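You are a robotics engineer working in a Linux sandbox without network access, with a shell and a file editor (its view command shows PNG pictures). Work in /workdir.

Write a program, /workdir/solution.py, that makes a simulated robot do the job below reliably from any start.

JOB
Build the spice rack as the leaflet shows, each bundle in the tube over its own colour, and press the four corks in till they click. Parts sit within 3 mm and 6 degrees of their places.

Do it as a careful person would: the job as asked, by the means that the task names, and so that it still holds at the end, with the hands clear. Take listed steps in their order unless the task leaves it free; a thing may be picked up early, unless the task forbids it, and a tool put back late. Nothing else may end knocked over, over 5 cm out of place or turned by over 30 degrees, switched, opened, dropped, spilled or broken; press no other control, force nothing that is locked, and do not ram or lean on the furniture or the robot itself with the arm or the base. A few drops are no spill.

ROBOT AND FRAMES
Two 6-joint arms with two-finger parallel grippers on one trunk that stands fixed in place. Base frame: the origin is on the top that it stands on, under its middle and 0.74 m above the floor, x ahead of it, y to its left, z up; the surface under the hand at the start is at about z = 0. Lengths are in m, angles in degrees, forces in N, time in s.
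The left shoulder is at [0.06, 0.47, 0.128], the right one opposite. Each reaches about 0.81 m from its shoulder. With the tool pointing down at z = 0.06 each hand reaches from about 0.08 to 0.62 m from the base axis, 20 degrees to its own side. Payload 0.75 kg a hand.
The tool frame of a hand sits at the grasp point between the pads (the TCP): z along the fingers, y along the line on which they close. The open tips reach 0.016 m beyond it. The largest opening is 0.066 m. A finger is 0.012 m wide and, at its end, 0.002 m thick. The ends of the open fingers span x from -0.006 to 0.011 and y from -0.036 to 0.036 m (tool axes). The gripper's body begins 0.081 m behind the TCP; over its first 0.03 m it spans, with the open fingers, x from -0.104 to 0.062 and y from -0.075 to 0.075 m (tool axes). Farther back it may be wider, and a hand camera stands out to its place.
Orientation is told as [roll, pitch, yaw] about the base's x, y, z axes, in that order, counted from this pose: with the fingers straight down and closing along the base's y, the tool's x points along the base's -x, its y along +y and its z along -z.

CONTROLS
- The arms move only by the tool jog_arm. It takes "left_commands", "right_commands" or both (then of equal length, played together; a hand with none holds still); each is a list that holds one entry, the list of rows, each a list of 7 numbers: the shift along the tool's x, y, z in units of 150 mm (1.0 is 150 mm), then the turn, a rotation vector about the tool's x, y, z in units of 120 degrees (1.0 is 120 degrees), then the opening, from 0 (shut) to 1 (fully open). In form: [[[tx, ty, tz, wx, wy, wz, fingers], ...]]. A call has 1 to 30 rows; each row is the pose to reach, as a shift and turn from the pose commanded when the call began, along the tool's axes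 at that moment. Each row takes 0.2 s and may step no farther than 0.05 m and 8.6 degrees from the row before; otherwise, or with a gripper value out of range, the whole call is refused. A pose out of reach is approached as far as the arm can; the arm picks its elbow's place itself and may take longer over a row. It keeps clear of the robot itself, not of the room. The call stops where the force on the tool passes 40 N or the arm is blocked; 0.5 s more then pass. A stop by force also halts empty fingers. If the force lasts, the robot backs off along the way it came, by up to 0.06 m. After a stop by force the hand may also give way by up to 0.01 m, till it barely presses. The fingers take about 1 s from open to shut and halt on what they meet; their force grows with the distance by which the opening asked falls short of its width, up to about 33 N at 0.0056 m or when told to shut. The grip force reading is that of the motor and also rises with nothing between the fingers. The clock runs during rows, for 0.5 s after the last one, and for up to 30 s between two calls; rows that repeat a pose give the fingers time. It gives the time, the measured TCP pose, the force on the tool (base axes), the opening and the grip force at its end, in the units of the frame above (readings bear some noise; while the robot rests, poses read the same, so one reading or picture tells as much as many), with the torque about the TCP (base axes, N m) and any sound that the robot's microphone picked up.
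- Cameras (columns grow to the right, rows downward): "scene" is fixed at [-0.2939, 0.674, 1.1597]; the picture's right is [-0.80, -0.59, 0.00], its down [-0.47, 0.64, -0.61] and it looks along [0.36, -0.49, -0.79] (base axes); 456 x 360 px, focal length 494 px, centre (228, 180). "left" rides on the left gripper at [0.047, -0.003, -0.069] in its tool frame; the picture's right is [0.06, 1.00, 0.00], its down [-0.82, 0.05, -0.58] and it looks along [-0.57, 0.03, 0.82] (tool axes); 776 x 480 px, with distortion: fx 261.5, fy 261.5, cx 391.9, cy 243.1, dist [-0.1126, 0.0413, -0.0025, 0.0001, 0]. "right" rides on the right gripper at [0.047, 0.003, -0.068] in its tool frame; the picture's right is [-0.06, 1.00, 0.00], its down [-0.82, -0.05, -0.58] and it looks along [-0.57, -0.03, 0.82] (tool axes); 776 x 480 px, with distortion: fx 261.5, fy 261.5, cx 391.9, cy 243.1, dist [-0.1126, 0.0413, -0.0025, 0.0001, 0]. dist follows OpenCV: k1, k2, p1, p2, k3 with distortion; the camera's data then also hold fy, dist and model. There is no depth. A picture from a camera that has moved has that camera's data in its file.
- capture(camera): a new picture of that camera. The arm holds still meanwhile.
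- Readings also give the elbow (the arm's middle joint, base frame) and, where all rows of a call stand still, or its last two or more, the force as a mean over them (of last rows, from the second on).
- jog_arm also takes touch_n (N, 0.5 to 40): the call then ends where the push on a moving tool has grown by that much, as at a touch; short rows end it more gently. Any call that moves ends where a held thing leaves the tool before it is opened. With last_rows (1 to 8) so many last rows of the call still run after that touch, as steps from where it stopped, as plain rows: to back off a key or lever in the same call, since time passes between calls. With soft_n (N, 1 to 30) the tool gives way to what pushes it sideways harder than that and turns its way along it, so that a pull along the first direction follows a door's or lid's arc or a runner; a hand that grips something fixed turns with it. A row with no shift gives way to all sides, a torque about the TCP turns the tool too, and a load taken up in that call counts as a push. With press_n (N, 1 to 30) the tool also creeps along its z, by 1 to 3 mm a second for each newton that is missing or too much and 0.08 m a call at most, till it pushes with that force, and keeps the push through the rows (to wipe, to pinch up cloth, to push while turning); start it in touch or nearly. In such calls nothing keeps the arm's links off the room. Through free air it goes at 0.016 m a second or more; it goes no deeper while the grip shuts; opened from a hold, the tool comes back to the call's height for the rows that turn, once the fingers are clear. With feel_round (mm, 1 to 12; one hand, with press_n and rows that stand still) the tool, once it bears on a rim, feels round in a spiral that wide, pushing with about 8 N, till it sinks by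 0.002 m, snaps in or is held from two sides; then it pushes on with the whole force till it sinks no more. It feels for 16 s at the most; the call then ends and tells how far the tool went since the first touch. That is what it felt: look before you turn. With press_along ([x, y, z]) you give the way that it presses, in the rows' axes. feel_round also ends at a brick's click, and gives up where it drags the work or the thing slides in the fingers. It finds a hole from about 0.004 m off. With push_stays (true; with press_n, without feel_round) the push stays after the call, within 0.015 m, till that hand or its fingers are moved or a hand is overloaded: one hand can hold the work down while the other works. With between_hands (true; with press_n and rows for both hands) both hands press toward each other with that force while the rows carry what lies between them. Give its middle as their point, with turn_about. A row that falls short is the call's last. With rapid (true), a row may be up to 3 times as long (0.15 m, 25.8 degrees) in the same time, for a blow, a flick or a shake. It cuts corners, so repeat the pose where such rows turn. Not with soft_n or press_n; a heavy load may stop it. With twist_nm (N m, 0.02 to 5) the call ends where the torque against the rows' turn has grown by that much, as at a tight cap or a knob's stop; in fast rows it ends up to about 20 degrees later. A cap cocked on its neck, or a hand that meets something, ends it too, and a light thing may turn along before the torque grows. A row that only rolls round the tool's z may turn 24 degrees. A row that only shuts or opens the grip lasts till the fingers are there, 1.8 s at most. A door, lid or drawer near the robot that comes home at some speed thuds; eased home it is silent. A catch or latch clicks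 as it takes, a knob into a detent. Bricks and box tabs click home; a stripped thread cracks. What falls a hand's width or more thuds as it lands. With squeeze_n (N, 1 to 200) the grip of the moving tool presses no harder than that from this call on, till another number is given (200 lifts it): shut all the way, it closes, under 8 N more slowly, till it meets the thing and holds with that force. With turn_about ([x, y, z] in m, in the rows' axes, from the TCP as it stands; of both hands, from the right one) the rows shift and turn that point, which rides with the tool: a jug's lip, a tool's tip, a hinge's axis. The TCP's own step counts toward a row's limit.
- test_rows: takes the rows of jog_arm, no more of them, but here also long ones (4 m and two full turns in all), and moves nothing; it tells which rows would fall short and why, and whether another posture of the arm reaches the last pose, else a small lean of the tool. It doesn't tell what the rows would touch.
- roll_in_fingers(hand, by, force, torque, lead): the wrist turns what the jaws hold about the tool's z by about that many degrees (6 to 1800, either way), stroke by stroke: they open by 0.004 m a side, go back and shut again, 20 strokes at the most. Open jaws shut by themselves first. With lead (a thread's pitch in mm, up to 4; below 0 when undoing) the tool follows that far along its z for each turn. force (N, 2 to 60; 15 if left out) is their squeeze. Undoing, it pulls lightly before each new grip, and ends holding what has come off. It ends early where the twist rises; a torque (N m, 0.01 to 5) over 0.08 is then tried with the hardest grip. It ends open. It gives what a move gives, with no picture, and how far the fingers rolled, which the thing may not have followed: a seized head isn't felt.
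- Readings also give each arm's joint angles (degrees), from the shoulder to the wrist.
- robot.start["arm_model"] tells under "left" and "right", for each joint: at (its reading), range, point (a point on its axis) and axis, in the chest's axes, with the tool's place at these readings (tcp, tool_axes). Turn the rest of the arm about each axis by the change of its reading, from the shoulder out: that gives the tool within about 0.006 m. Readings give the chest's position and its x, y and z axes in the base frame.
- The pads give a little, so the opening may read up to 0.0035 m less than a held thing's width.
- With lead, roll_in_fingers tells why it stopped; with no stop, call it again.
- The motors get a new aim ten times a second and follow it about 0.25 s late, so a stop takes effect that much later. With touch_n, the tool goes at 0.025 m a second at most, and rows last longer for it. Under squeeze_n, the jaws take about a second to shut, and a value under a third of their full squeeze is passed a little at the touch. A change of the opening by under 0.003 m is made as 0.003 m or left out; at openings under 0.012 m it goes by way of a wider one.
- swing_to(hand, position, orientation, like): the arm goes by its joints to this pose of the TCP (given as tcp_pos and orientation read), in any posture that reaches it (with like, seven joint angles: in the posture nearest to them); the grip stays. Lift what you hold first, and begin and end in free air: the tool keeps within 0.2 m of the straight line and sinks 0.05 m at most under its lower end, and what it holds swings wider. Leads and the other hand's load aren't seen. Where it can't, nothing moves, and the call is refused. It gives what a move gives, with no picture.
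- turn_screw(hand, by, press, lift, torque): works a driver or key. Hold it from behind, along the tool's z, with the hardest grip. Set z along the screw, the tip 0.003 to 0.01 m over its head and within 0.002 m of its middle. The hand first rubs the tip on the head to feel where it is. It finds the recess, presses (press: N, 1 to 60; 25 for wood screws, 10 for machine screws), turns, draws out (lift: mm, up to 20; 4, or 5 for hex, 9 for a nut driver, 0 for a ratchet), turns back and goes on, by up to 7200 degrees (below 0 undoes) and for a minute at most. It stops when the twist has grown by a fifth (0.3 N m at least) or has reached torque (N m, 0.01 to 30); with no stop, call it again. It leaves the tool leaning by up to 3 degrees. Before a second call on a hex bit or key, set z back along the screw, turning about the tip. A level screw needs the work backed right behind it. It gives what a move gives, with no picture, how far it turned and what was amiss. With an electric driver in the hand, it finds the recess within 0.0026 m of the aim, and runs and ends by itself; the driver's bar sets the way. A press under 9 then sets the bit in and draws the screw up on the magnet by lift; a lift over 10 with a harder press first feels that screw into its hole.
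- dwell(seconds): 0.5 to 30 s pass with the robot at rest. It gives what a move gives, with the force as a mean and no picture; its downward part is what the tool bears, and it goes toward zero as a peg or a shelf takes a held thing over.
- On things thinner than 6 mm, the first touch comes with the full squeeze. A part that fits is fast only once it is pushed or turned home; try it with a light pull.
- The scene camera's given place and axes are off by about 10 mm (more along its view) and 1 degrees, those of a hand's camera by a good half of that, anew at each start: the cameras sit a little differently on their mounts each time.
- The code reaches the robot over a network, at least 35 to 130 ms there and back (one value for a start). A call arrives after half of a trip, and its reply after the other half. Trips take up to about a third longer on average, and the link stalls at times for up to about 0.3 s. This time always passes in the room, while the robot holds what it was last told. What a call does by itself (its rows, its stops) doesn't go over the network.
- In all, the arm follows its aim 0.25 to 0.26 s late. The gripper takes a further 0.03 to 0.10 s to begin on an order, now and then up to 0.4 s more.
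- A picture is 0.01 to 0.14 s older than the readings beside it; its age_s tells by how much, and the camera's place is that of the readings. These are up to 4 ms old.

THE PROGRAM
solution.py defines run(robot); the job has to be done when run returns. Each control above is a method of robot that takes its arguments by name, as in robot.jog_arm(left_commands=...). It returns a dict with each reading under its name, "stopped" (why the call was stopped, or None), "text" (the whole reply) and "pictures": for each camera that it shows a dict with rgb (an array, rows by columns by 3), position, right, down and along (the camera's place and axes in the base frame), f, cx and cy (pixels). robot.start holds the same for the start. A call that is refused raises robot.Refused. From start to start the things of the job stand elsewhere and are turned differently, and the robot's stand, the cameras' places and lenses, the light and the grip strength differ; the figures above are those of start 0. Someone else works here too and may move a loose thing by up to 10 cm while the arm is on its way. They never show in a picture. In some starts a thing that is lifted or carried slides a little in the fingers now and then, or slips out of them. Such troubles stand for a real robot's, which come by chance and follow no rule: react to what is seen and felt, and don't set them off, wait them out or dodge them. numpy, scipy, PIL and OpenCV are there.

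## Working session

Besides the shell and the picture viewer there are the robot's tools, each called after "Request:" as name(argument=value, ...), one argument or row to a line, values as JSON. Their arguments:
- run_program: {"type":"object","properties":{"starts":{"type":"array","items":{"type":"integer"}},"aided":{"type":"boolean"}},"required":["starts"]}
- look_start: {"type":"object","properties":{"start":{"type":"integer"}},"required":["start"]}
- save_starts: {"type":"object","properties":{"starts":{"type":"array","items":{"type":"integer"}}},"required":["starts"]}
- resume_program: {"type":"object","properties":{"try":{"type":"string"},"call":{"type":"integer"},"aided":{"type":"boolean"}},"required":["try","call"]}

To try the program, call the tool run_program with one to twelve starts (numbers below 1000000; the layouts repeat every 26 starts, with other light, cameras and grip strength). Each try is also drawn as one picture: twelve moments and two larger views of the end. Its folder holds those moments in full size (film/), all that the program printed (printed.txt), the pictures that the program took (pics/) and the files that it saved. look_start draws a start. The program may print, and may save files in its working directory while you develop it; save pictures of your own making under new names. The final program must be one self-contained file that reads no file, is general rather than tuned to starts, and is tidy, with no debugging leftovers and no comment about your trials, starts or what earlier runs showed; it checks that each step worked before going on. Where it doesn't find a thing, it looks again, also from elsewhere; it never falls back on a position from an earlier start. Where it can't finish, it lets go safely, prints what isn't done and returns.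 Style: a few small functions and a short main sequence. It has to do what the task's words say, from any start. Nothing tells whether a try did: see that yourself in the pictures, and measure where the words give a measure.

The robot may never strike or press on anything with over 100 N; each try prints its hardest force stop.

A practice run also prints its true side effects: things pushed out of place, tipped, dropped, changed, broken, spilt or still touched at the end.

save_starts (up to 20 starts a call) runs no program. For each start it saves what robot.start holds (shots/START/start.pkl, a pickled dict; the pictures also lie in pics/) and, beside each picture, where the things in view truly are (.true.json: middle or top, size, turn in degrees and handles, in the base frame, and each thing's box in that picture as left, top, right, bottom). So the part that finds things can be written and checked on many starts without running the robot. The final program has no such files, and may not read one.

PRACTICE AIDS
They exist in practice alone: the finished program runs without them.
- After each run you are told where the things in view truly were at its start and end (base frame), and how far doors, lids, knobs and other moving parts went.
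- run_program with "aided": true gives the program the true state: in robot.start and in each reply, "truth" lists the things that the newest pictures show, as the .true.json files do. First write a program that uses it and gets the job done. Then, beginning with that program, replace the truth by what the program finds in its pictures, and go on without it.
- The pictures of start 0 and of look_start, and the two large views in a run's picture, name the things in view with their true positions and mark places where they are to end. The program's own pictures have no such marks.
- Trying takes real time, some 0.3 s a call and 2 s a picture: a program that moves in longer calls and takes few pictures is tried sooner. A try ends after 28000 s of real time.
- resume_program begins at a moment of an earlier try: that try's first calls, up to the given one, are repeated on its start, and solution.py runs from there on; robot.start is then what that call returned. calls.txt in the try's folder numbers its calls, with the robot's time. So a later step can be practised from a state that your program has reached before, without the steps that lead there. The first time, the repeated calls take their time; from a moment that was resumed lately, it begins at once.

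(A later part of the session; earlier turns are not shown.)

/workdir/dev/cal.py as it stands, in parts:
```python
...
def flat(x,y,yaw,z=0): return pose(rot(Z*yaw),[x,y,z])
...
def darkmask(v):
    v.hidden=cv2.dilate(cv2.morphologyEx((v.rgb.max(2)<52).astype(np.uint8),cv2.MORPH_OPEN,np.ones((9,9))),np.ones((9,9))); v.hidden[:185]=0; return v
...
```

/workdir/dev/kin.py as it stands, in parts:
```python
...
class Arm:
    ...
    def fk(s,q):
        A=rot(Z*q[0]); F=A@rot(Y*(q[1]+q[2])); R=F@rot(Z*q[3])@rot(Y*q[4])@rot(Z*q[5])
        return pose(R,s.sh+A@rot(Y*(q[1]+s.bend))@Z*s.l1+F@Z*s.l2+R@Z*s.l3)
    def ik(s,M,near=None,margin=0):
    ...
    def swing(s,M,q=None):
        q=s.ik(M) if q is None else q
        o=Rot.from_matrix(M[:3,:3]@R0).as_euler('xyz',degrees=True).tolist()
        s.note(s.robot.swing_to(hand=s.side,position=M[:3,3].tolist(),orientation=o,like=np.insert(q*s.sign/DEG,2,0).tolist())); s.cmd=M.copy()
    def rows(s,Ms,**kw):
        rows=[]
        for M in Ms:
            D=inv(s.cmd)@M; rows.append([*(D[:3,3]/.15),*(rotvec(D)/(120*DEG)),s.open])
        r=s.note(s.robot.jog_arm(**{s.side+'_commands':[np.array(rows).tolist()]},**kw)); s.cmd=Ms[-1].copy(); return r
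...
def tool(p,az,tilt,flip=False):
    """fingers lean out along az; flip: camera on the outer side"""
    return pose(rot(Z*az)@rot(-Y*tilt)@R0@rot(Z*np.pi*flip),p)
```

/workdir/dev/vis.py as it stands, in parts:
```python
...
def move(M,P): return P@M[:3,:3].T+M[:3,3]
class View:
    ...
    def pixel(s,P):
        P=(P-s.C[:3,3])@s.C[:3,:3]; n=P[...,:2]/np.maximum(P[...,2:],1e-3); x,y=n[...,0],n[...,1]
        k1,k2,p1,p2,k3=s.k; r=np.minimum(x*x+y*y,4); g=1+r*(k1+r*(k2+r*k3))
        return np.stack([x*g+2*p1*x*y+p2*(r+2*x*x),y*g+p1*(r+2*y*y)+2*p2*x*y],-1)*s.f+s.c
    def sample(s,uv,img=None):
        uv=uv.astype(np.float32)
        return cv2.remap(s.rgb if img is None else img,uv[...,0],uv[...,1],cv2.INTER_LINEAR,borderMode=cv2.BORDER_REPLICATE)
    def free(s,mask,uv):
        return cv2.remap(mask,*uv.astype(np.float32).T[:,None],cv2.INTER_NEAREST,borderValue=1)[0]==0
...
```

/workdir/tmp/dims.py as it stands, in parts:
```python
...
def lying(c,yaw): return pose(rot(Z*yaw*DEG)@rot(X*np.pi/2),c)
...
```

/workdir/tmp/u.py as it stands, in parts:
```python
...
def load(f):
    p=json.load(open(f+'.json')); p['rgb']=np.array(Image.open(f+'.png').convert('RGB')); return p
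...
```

View /workdir/tmp/m.png

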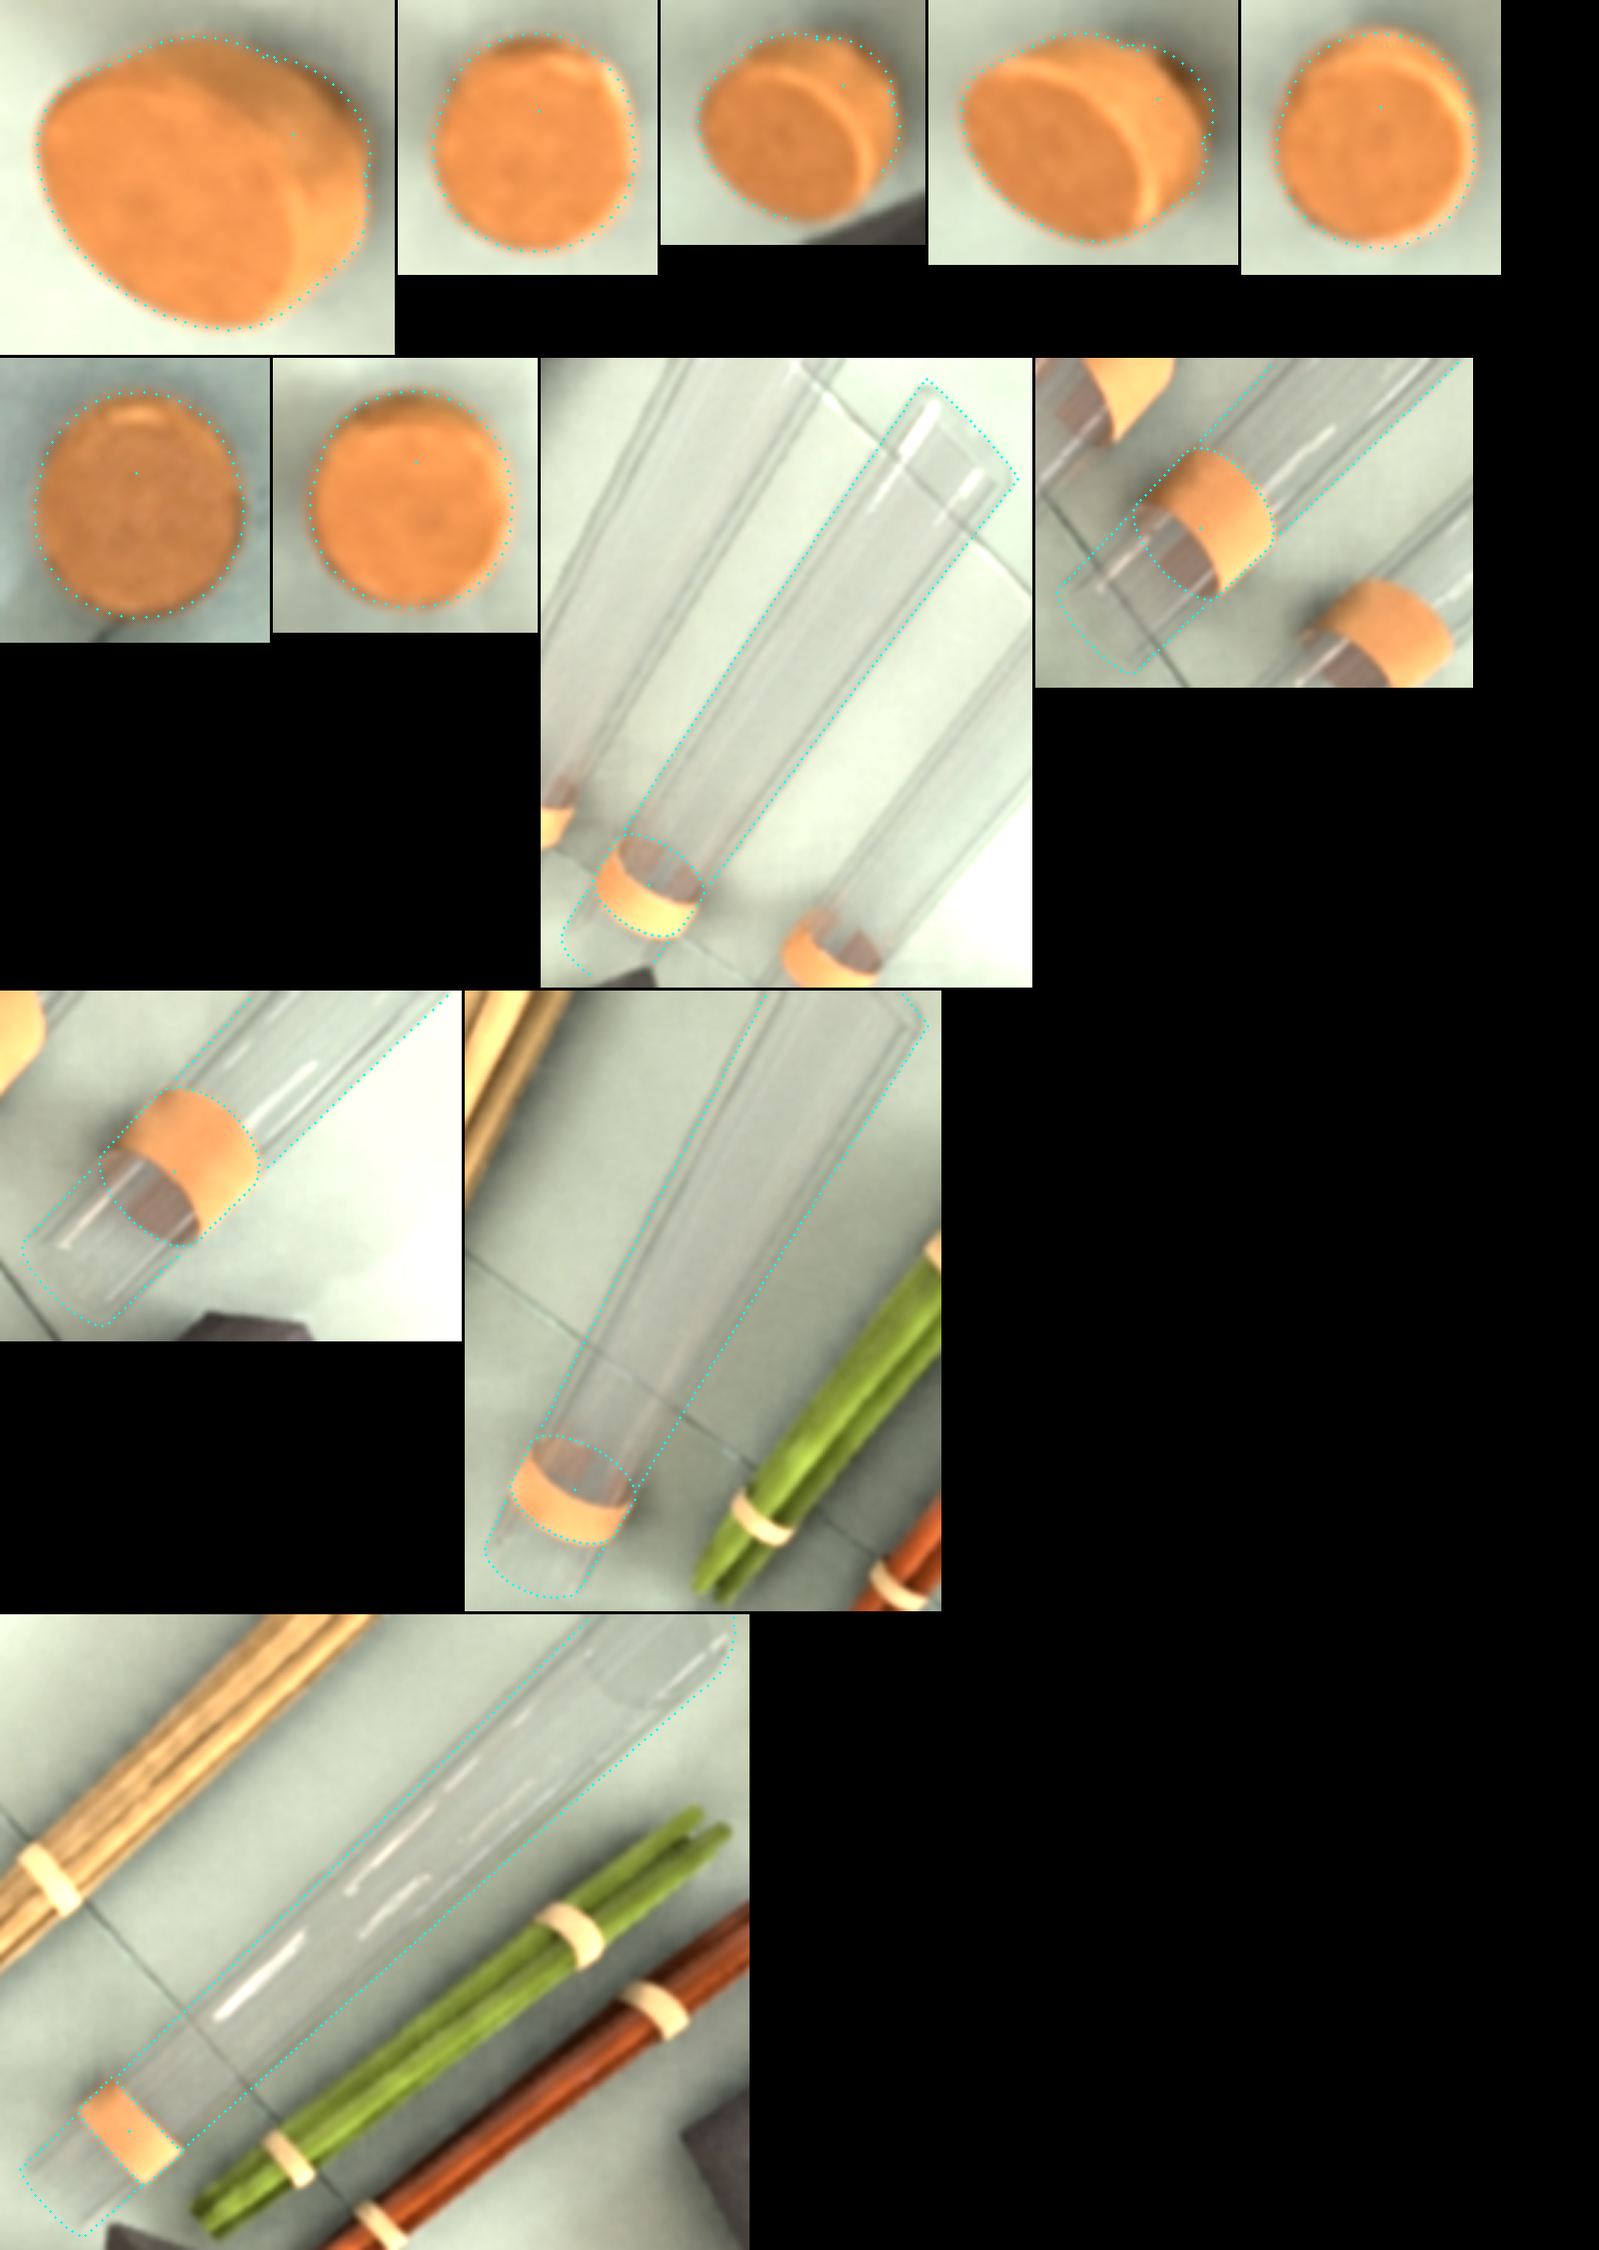

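```bash
cd /workdir; cat > tmp/data.py <<'E'
import sys; sys.path.insert(0,'tmp')
from dims import *
import glob
def datasets():
    for f in sorted(glob.glob('runs/01[24]_start*/log.pkl')):
        st,F,cal,LOG=pickle.load(open(f,'rb'))
        tf=[t for l in LOG[:10] for t in l['truth'] if 'foot' in t['name']][0]; d=np.r_[F[:2,3]-tf['centre'][:2],0]
        yield f.split('/')[1],st,F,cal,LOG,d
E
cat > tmp/a.py <<'E'
from data import *
from collections import defaultdict
S=defaultdict(list)
def feat(rgb): L=np.log(rgb+6); return np.stack([L[...,0]-L[...,1],L[...,2]-L[...,1],L.mean(-1)],-1)
for name,st,F,cal,LOG,d in datasets():
    tb=[]
    for l in LOG:
        v=darkmask(View(l['pic'],l['C'])); f=feat(v.rgb)
        g=f[:190].reshape(-1,3); g=g[g[:,2]>3.9]; g=g[g[:,0]<np.percentile(g[:,0],50)]; t0=np.median(g,0); tb.append(t0); f-=t0
        for t in l['truth']:
            n=t['name']; c=np.array(t['centre'])+d
            if 'leaf' in n: M=flat(*c[:2],0); P={'leaf':[[-.088,y,.012] for y in np.linspace(-.19,.19,9)]}
            elif t['tilt']==90:
                M=lying(c,t['yaw']); P={n:[[0,0,z] for z in np.linspace(-.025,.025,9)]}
                if 'tube' in n: P['band']=[[0,.012,.054]]; P['table']=[[.02,-.013,z] for z in (-.03,0,.03)]
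            else:
                M=flat(*c[:2],t['yaw']*DEG); P={n:[[0,0,.02]] if 'cork' in n else [[x,0,.015 if 'rail' in n else .033] for x in(-.046,0,.046,.093,-.093)]}
                if 'foot' in n:
                    for x in SOCK: P['lab%d'%x]=[[x*MM,-.032,.033]]
                    P['hole']=[[x*MM,0,.033] for x in SOCK]
            for k,p in P.items():
                uv=v.pixel(move(M,np.array(p))); ok=v.free(v.hidden,uv)&(uv[:,1]<190)&(np.linalg.norm(c-v.C[:3,3])<.42)
                if ok.any(): S[k]+=list(v.sample(uv[ok][None],f)[0])
    print(name,np.median(tb,0),np.std(tb,0))
for k,x in S.items():
    x=np.array(x); print(f'{k:18s}',len(x),*[np.percentile(x[:,i],[5,25,50,75,95]) for i in range(3)])
E
python tmp/a.py
```

```text
012_start14 [-0.13 -0.06  4.92] [0.   0.02 0.08]
012_start17 [-0.25  0.02  4.83] [0.07 0.04 0.09]
012_start21 [-0.1  -0.06  4.69] [0.01 0.01 0.1 ]
012_start3 [-0.06 -0.15  4.7 ] [0.02 0.02 0.06]
012_start5 [-0.06 -0.09  4.9 ] [0.02 0.02 0.09]
012_start8 [-0.08 -0.15  4.89] [0.02 0.01 0.08]
basalt foot        115 [0.13 0.14 0.14 0.15 0.17] [0.06 0.08 0.09 0.1  0.11] [-0.76 -0.7  -0.63 -0.57 -0.5 ]
lab-23             18 [0.74 0.75 0.77 0.78 0.79] [-0.62 -0.6  -0.57 -0.55 -0.52] [-0.75 -0.72 -0.69 -0.62 -0.57]
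lab23              21 [-0.1  -0.08 -0.07 -0.07 -0.05] [-0.86 -0.83 -0.82 -0.81 -0.78] [-0.52 -0.42 -0.41 -0.34 -0.31]
lab69              25 [0.26 0.27 0.28 0.3  0.31] [-0.36 -0.33 -0.32 -0.32 -0.31] [-0.22 -0.13 -0.07 -0.02  0.08]
hole               88 [0.05 0.12 0.15 0.18 0.25] [0.01 0.04 0.09 0.12 0.17] [-2.75 -2.61 -2.48 -2.23 -1.91]
rack rail          103 [0.58 0.63 0.65 0.67 0.69] [-0.4  -0.37 -0.34 -0.3  -0.22] [-1.05 -0.96 -0.88 -0.82 -0.69]
spice tube         1270 [0.   0.02 0.03 0.04 0.06] [-0.01  0.    0.01  0.01  0.02] [-0.37 -0.27 -0.2  -0.14 -0.04]
table              426 [-0.    0.01  0.02  0.03  0.06] [-0.03 -0.02 -0.01  0.    0.02] [-0.43 -0.29 -0.17 -0.09  0.02]
lab-69             18 [0.3  0.34 0.37 0.39 0.42] [-0.03 -0.    0.02  0.03  0.04] [-1.55 -1.5  -1.43 -1.33 -1.25]
rack post          563 [0.64 0.66 0.68 0.7  0.73] [-0.49 -0.45 -0.41 -0.38 -0.33] [-1.09 -0.99 -0.92 -0.85 -0.78]
band               104 [0.32 0.38 0.4  0.41 0.43] [-0.34 -0.33 -0.32 -0.32 -0.23] [-0.4  -0.29 -0.21 -0.15 -0.1 ]
cinnamon bundle    295 [0.66 0.7  0.74 0.79 0.85] [-0.78 -0.6  -0.51 -0.45 -0.35] [-1.47 -1.28 -1.04 -0.85 -0.65]
lemongrass bundle  297 [-0.1  -0.08 -0.07 -0.06 -0.03] [-0.99 -0.83 -0.77 -0.72 -0.62] [-1.13 -0.91 -0.71 -0.57 -0.38]
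tube cork          96 [0.47 0.48 0.49 0.49 0.51] [-0.47 -0.45 -0.43 -0.42 -0.39] [-0.54 -0.48 -0.45 -0.4  -0.32]
vanilla bundle     350 [0.24 0.29 0.33 0.37 0.45] [-0.12 -0.05 -0.02  0.01  0.05] [-2.18 -1.85 -1.64 -1.49 -1.33]
vetiver bundle     293 [0.26 0.28 0.29 0.3  0.31] [-0.37 -0.34 -0.32 -0.31 -0.29] [-0.67 -0.48 -0.33 -0.22 -0.1 ]
leaf               41 [0.13 0.14 0.16 0.16 0.17] [0.   0.01 0.01 0.02 0.02] [0.04 0.07 0.17 0.32 0.38]
```

```bash
cd /workdir; cat > solution.py <<'E'
import sys,pickle; sys.path.insert(0,'/workdir/dev')
from kin import *
def run(robot):
    A=[Arm(robot,h) for h in('left','right')]; LOG=[]; g=np.random.default_rng(0)
    for a in A: a.swing(tool([.25,a.sh[1]*.8,.25],0,0))
    for a in A:
        n=0; s=np.sign(a.sh[1])
        while n<12:
            M=tool([g.uniform(.18,.4),s*g.uniform(-.1,.4),g.uniform(.17,.3)],-s*g.uniform(-40,90)*DEG,g.uniform(0,70)*DEG,g.integers(2))
            q=a.ik(M,np.zeros(6),.15)
            if q is None or abs(q[4])<.4: continue
            try: a.swing(M,q)
            except robot.Refused: continue
            n+=1; lag=[q-a.ik(a.tcp)]
            for d0,d1 in ((0,-2.5),(-2.5,-3),(-3,.5),(.5,1),(1,-2.5),(-2.5,-3)):
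                a.rows([a.fk(q+d*DEG*np.array([1,1,-1,1,1,1])) for d in np.linspace(d0,d1,5)[1:]]); lag.append(q+d1*DEG*np.array([1,1,-1,1,1,1])-a.ik(a.tcp))
            LOG.append((a.side,q,np.array(lag)/DEG))
        a.swing(tool([.25,a.sh[1]*.8,.25],0,0))
    pickle.dump(LOG,open('log.pkl','wb'))
E
```

```text
(no output)
```

Request:
run_program(
  starts=[2,9,12],
  aided=true,
)

```text
start 2: the program ran to its end; ended at 276 s after 172 calls; force stops 0; side effects: none; picture: runs/014_start2/film.png
truly, at the start (base frame, m): basalt foot middle [0.346, 0.011, 0.017], turned -171.0 degrees; rack post middle [0.291, 0.361, 0.011], turned -1.0 degrees; rack post middle [0.22, -0.279, 0.011], turned 88.0 degrees; rack rail middle [0.196, 0.401, 0.008], turned -89.0 degrees; spice tube middle [0.241, -0.186, 0.013], turned 93.0 degrees; spice tube middle [0.265, -0.14, 0.013], turned 90.0 degrees; spice tube middle [0.253, -0.093, 0.013], turned 89.0 degrees; spice tube middle [0.441, -0.171, 0.013], turned 89.0 degrees; vanilla bundle middle [0.256, -0.234, 0.008], turned 88.0 degrees; cinnamon bundle middle [0.426, -0.089, 0.008], turned 89.0 degrees; lemongrass bundle middle [0.435, -0.13, 0.008], turned 90.0 degrees; vetiver bundle middle [0.421, -0.219, 0.008], turned 89.0 degrees; tube cork middle [0.301, -0.429, 0.013], turned -52.0 degrees; tube cork middle [0.556, -0.215, 0.013], turned -65.0 degrees; tube cork middle [0.214, 0.185, 0.013], turned -19.0 degrees; tube cork middle [0.402, 0.422, 0.013], turned 101.0 degrees
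truly, at the end (base frame, m): basalt foot middle [0.346, 0.011, 0.017], turned -171.0 degrees; rack post middle [0.291, 0.361, 0.011], turned -1.0 degrees; rack post middle [0.22, -0.279, 0.011], turned 88.0 degrees; rack rail middle [0.196, 0.401, 0.008], turned -89.0 degrees; spice tube middle [0.241, -0.186, 0.013], turned 93.0 degrees; spice tube middle [0.265, -0.14, 0.013], turned 90.0 degrees; spice tube middle [0.253, -0.093, 0.013], turned 89.0 degrees; spice tube middle [0.441, -0.171, 0.013], turned 89.0 degrees; vanilla bundle middle [0.256, -0.234, 0.008], turned 88.0 degrees; cinnamon bundle middle [0.426, -0.089, 0.008], turned 89.0 degrees; lemongrass bundle middle [0.435, -0.13, 0.008], turned 90.0 degrees; vetiver bundle middle [0.421, -0.219, 0.008], turned 89.0 degrees; tube cork middle [0.301, -0.429, 0.013], turned -52.0 degrees; tube cork middle [0.556, -0.215, 0.013], turned -65.0 degrees; tube cork middle [0.214, 0.185, 0.013], turned -19.0 degrees; tube cork middle [0.402, 0.422, 0.013], turned 101.0 degrees

start 9: the program ran to its end; ended at 276 s after 172 calls; force stops 0; side effects: none; picture: runs/014_start9/film.png
truly, at the start (base frame, m): basalt foot middle [0.294, 0.066, 0.017], turned 85.0 degrees; rack post middle [0.371, 0.423, 0.011], turned -17.0 degrees; rack post middle [0.23, -0.297, 0.011], turned -119.0 degrees; rack rail middle [0.21, 0.445, 0.008], turned -90.0 degrees; spice tube middle [0.265, -0.18, 0.013], turned 90.0 degrees; spice tube middle [0.265, -0.14, 0.013], turned 90.0 degrees; spice tube middle [0.265, -0.1, 0.013], turned 90.0 degrees; spice tube middle [0.444, -0.19, 0.013], turned 88.0 degrees; vanilla bundle middle [0.261, -0.221, 0.008], turned 93.0 degrees; cinnamon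 bundle middle [0.432, -0.075, 0.008], turned 87.0 degrees; lemongrass bundle middle [0.438, -0.129, 0.008], turned 90.0 degrees; vetiver bundle middle [0.433, -0.232, 0.008], turned 89.0 degrees; tube cork middle [0.357, -0.34, 0.013], turned -166.0 degrees; tube cork middle [0.573, -0.236, 0.013], turned -3.0 degrees; tube cork middle [0.401, 0.005, 0.013], turned -142.0 degrees; tube cork middle [0.325, 0.239, 0.013], turned -87.0 degrees
truly, at the end (base frame, m): basalt foot middle [0.294, 0.066, 0.017], turned 85.0 degrees; rack post middle [0.371, 0.423, 0.011], turned -17.0 degrees; rack post middle [0.23, -0.297, 0.011], turned -119.0 degrees; rack rail middle [0.21, 0.445, 0.008], turned -90.0 degrees; spice tube middle [0.265, -0.18, 0.013], turned 90.0 degrees; spice tube middle [0.265, -0.14, 0.013], turned 90.0 degrees; spice tube middle [0.265, -0.1, 0.013], turned 90.0 degrees; spice tube middle [0.444, -0.19, 0.013], turned 88.0 degrees; vanilla bundle middle [0.261, -0.221, 0.008], turned 93.0 degrees; cinnamon bundle middle [0.432, -0.075, 0.008], turned 87.0 degrees; lemongrass bundle middle [0.438, -0.129, 0.008], turned 90.0 degrees; vetiver bundle middle [0.433, -0.232, 0.008], turned 89.0 degrees; tube cork middle [0.357, -0.34, 0.013], turned -166.0 degrees; tube cork middle [0.573, -0.236, 0.013], turned -3.0 degrees; tube cork middle [0.401, 0.005, 0.013], turned -142.0 degrees; tube cork middle [0.325, 0.239, 0.013], turned -87.0 degrees

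start 12: the program ran to its end; ended at 274 s after 172 calls; force stops 0; side effects: none; picture: runs/014_start12/film.png
truly, at the start (base frame, m): basalt foot middle [0.361, 0.026, 0.017], turned -93.0 degrees; rack post middle [0.273, 0.238, 0.011], turned 5.0 degrees; rack post middle [0.246, -0.344, 0.011], turned -177.0 degrees; rack rail middle [0.192, 0.389, 0.008], turned -87.0 degrees; spice tube middle [0.265, -0.23, 0.013], turned 90.0 degrees; spice tube middle [0.196, -0.095, 0.013], turned 81.0 degrees; spice tube middle [0.257, -0.17, 0.013], turned 91.0 degrees; spice tube middle [0.456, -0.229, 0.013], turned 91.0 degrees; vanilla bundle middle [0.219, -0.268, 0.008], turned 88.0 degrees; cinnamon bundle middle [0.435, -0.14, 0.008], turned 90.0 degrees; lemongrass bundle middle [0.428, -0.18, 0.008], turned 96.0 degrees; vetiver bundle middle [0.422, -0.283, 0.008], turned 99.0 degrees; tube cork middle [0.326, -0.395, 0.013], turned 84.0 degrees; tube cork middle [0.536, -0.278, 0.013], turned 70.0 degrees; tube cork middle [0.346, 0.287, 0.013], turned -136.0 degrees; tube cork middle [0.265, 0.1, 0.013], turned 180.0 degrees
truly, at the end (base frame, m): basalt foot middle [0.361, 0.026, 0.017], turned -93.0 degrees; rack post middle [0.273, 0.238, 0.011], turned 5.0 degrees; rack post middle [0.246, -0.344, 0.011], turned -177.0 degrees; rack rail middle [0.192, 0.389, 0.008], turned -87.0 degrees; spice tube middle [0.265, -0.23, 0.013], turned 90.0 degrees; spice tube middle [0.196, -0.095, 0.013], turned 81.0 degrees; spice tube middle [0.257, -0.17, 0.013], turned 91.0 degrees; spice tube middle [0.456, -0.229, 0.013], turned 91.0 degrees; vanilla bundle middle [0.219, -0.268, 0.008], turned 88.0 degrees; cinnamon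 bundle middle [0.435, -0.14, 0.008], turned 90.0 degrees; lemongrass bundle middle [0.428, -0.18, 0.008], turned 96.0 degrees; vetiver bundle middle [0.422, -0.283, 0.008], turned 99.0 degrees; tube cork middle [0.326, -0.395, 0.013], turned 84.0 degrees; tube cork middle [0.536, -0.278, 0.013], turned 70.0 degrees; tube cork middle [0.346, 0.287, 0.013], turned -136.0 degrees; tube cork middle [0.265, 0.1, 0.013], turned 180.0 degrees
```

```bash
cd /workdir; cat > tmp/a.py <<'E'
import pickle,glob,numpy as np
np.set_printoptions(precision=2,suppress=True,linewidth=200)
for f in sorted(glob.glob('runs/014*/log.pkl')):
    L=pickle.load(open(f,'rb'))
    for h in('left','right'):
        S=[l for l in L if l[0]==h]; q=np.array([l[1] for l in S]); lag=np.array([l[2] for l in S])
        neg=(lag[:,2]+lag[:,6])/2; pos=lag[:,4].copy(); neg[:,2],pos[:,2]=pos[:,2].copy(),neg[:,2].copy()
        print(f[9:16],h[0],'neg',neg.mean(0),neg.std(0),'pos',pos.mean(0),pos.std(0))
        e=.306*np.sin(q[:,1]+.197); w=e+.3*np.sin(q[:,1]+q[:,2]); i=np.argsort(w)
        if h=='right': print('  reach',w[i],'\n  neg1',neg[i,1],'\n  pos1',pos[i,1],'\n  neg2',neg[i,2],'\n  pos2',pos[i,2])
E
python tmp/a.py; mv runs/014_start2/log.pkl runs/014_start2/lag.pkl; mv runs/014_start9/log.pkl runs/014_start9/lag.pkl; mv runs/014_start12/log.pkl runs/014_start12/lag.pkl
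```

```text
start12 l neg [-0.07 -1.66 -0.82 -0.15 -0.22 -0.07] [0.09 0.66 0.12 0.26 0.11 0.14] pos [0.16 0.   0.01 0.24 0.27 0.19] [0.06 0.18 0.12 0.21 0.14 0.13]
start12 r neg [-0.08 -1.72 -0.85 -0.19 -0.27 -0.1 ] [0.05 0.48 0.13 0.28 0.16 0.22] pos [0.14 0.17 0.07 0.03 0.32 0.17] [0.1  0.19 0.11 0.35 0.11 0.23]
  reach [0.1  0.18 0.25 0.27 0.28 0.28 0.28 0.29 0.34 0.39 0.44 0.45] 
  neg1 [-0.89 -1.07 -1.37 -1.76 -1.74 -1.58 -1.66 -1.54 -1.77 -2.21 -2.53 -2.47] 
  pos1 [ 0.42  0.46  0.48  0.22  0.13  0.2   0.13  0.09  0.1   0.02 -0.1  -0.09] 
  neg2 [-0.76 -1.02 -1.08 -1.04 -0.75 -0.88 -0.83 -0.74 -0.63 -0.84 -0.88 -0.77] 
  pos2 [ 0.32 -0.    0.07  0.11 -0.08  0.   -0.01  0.11  0.07 -0.06  0.06  0.21]
start2/ l neg [-0.14 -1.65 -0.77 -0.11 -0.25 -0.14] [0.08 0.7  0.19 0.21 0.13 0.21] pos [ 0.12 -0.04  0.04  0.24  0.28  0.18] [0.09 0.21 0.1  0.28 0.13 0.19]
start2/ r neg [-0.03 -1.61 -0.78 -0.22 -0.16 -0.13] [0.12 0.49 0.12 0.4  0.14 0.3 ] pos [ 0.1  -0.01  0.    0.28  0.23  0.02] [0.12 0.18 0.15 0.25 0.13 0.27]
  reach [0.1  0.18 0.25 0.27 0.28 0.28 0.28 0.29 0.34 0.39 0.44 0.45] 
  neg1 [-0.67 -1.   -1.29 -1.65 -1.67 -1.34 -1.74 -1.39 -1.75 -2.37 -2.2  -2.27] 
  pos1 [ 0.3   0.12  0.15  0.05 -0.02  0.15  0.14 -0.15 -0.1  -0.2  -0.25 -0.27] 
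  neg2 [-0.72 -0.78 -0.9  -0.86 -0.87 -0.94 -0.95 -0.67 -0.6  -0.71 -0.58 -0.73] 
  pos2 [ 0.03 -0.08 -0.08  0.03  0.2  -0.1   0.22  0.09 -0.01  0.14 -0.39 -0.01]
start9/ l neg [-0.14 -1.65 -0.87 -0.09 -0.31 -0.16] [0.06 0.68 0.13 0.22 0.11 0.13] pos [ 0.1  -0.04  0.14  0.37  0.26  0.14] [0.06 0.18 0.1  0.25 0.11 0.17]
start9/ r neg [-0.09 -1.63 -0.86 -0.11 -0.17 -0.14] [0.06 0.46 0.16 0.42 0.11 0.31] pos [0.09 0.08 0.   0.22 0.22 0.04] [0.12 0.2  0.09 0.24 0.18 0.24]
  reach [0.1  0.18 0.25 0.27 0.28 0.28 0.28 0.29 0.34 0.39 0.44 0.45] 
  neg1 [-0.86 -1.02 -1.23 -1.59 -1.6  -1.55 -1.59 -1.47 -1.73 -2.15 -2.41 -2.33] 
  pos1 [ 0.43  0.39  0.26 -0.07 -0.02  0.16  0.1   0.13 -0.05 -0.24 -0.17  0.03] 
  neg2 [-0.85 -1.07 -0.89 -0.63 -0.79 -0.77 -0.78 -0.98 -0.72 -0.75 -0.9  -1.22] 
  pos2 [ 0.17  0.1  -0.06  0.07 -0.01 -0.01  0.07 -0.06 -0.02 -0.19  0.    0.01]
```

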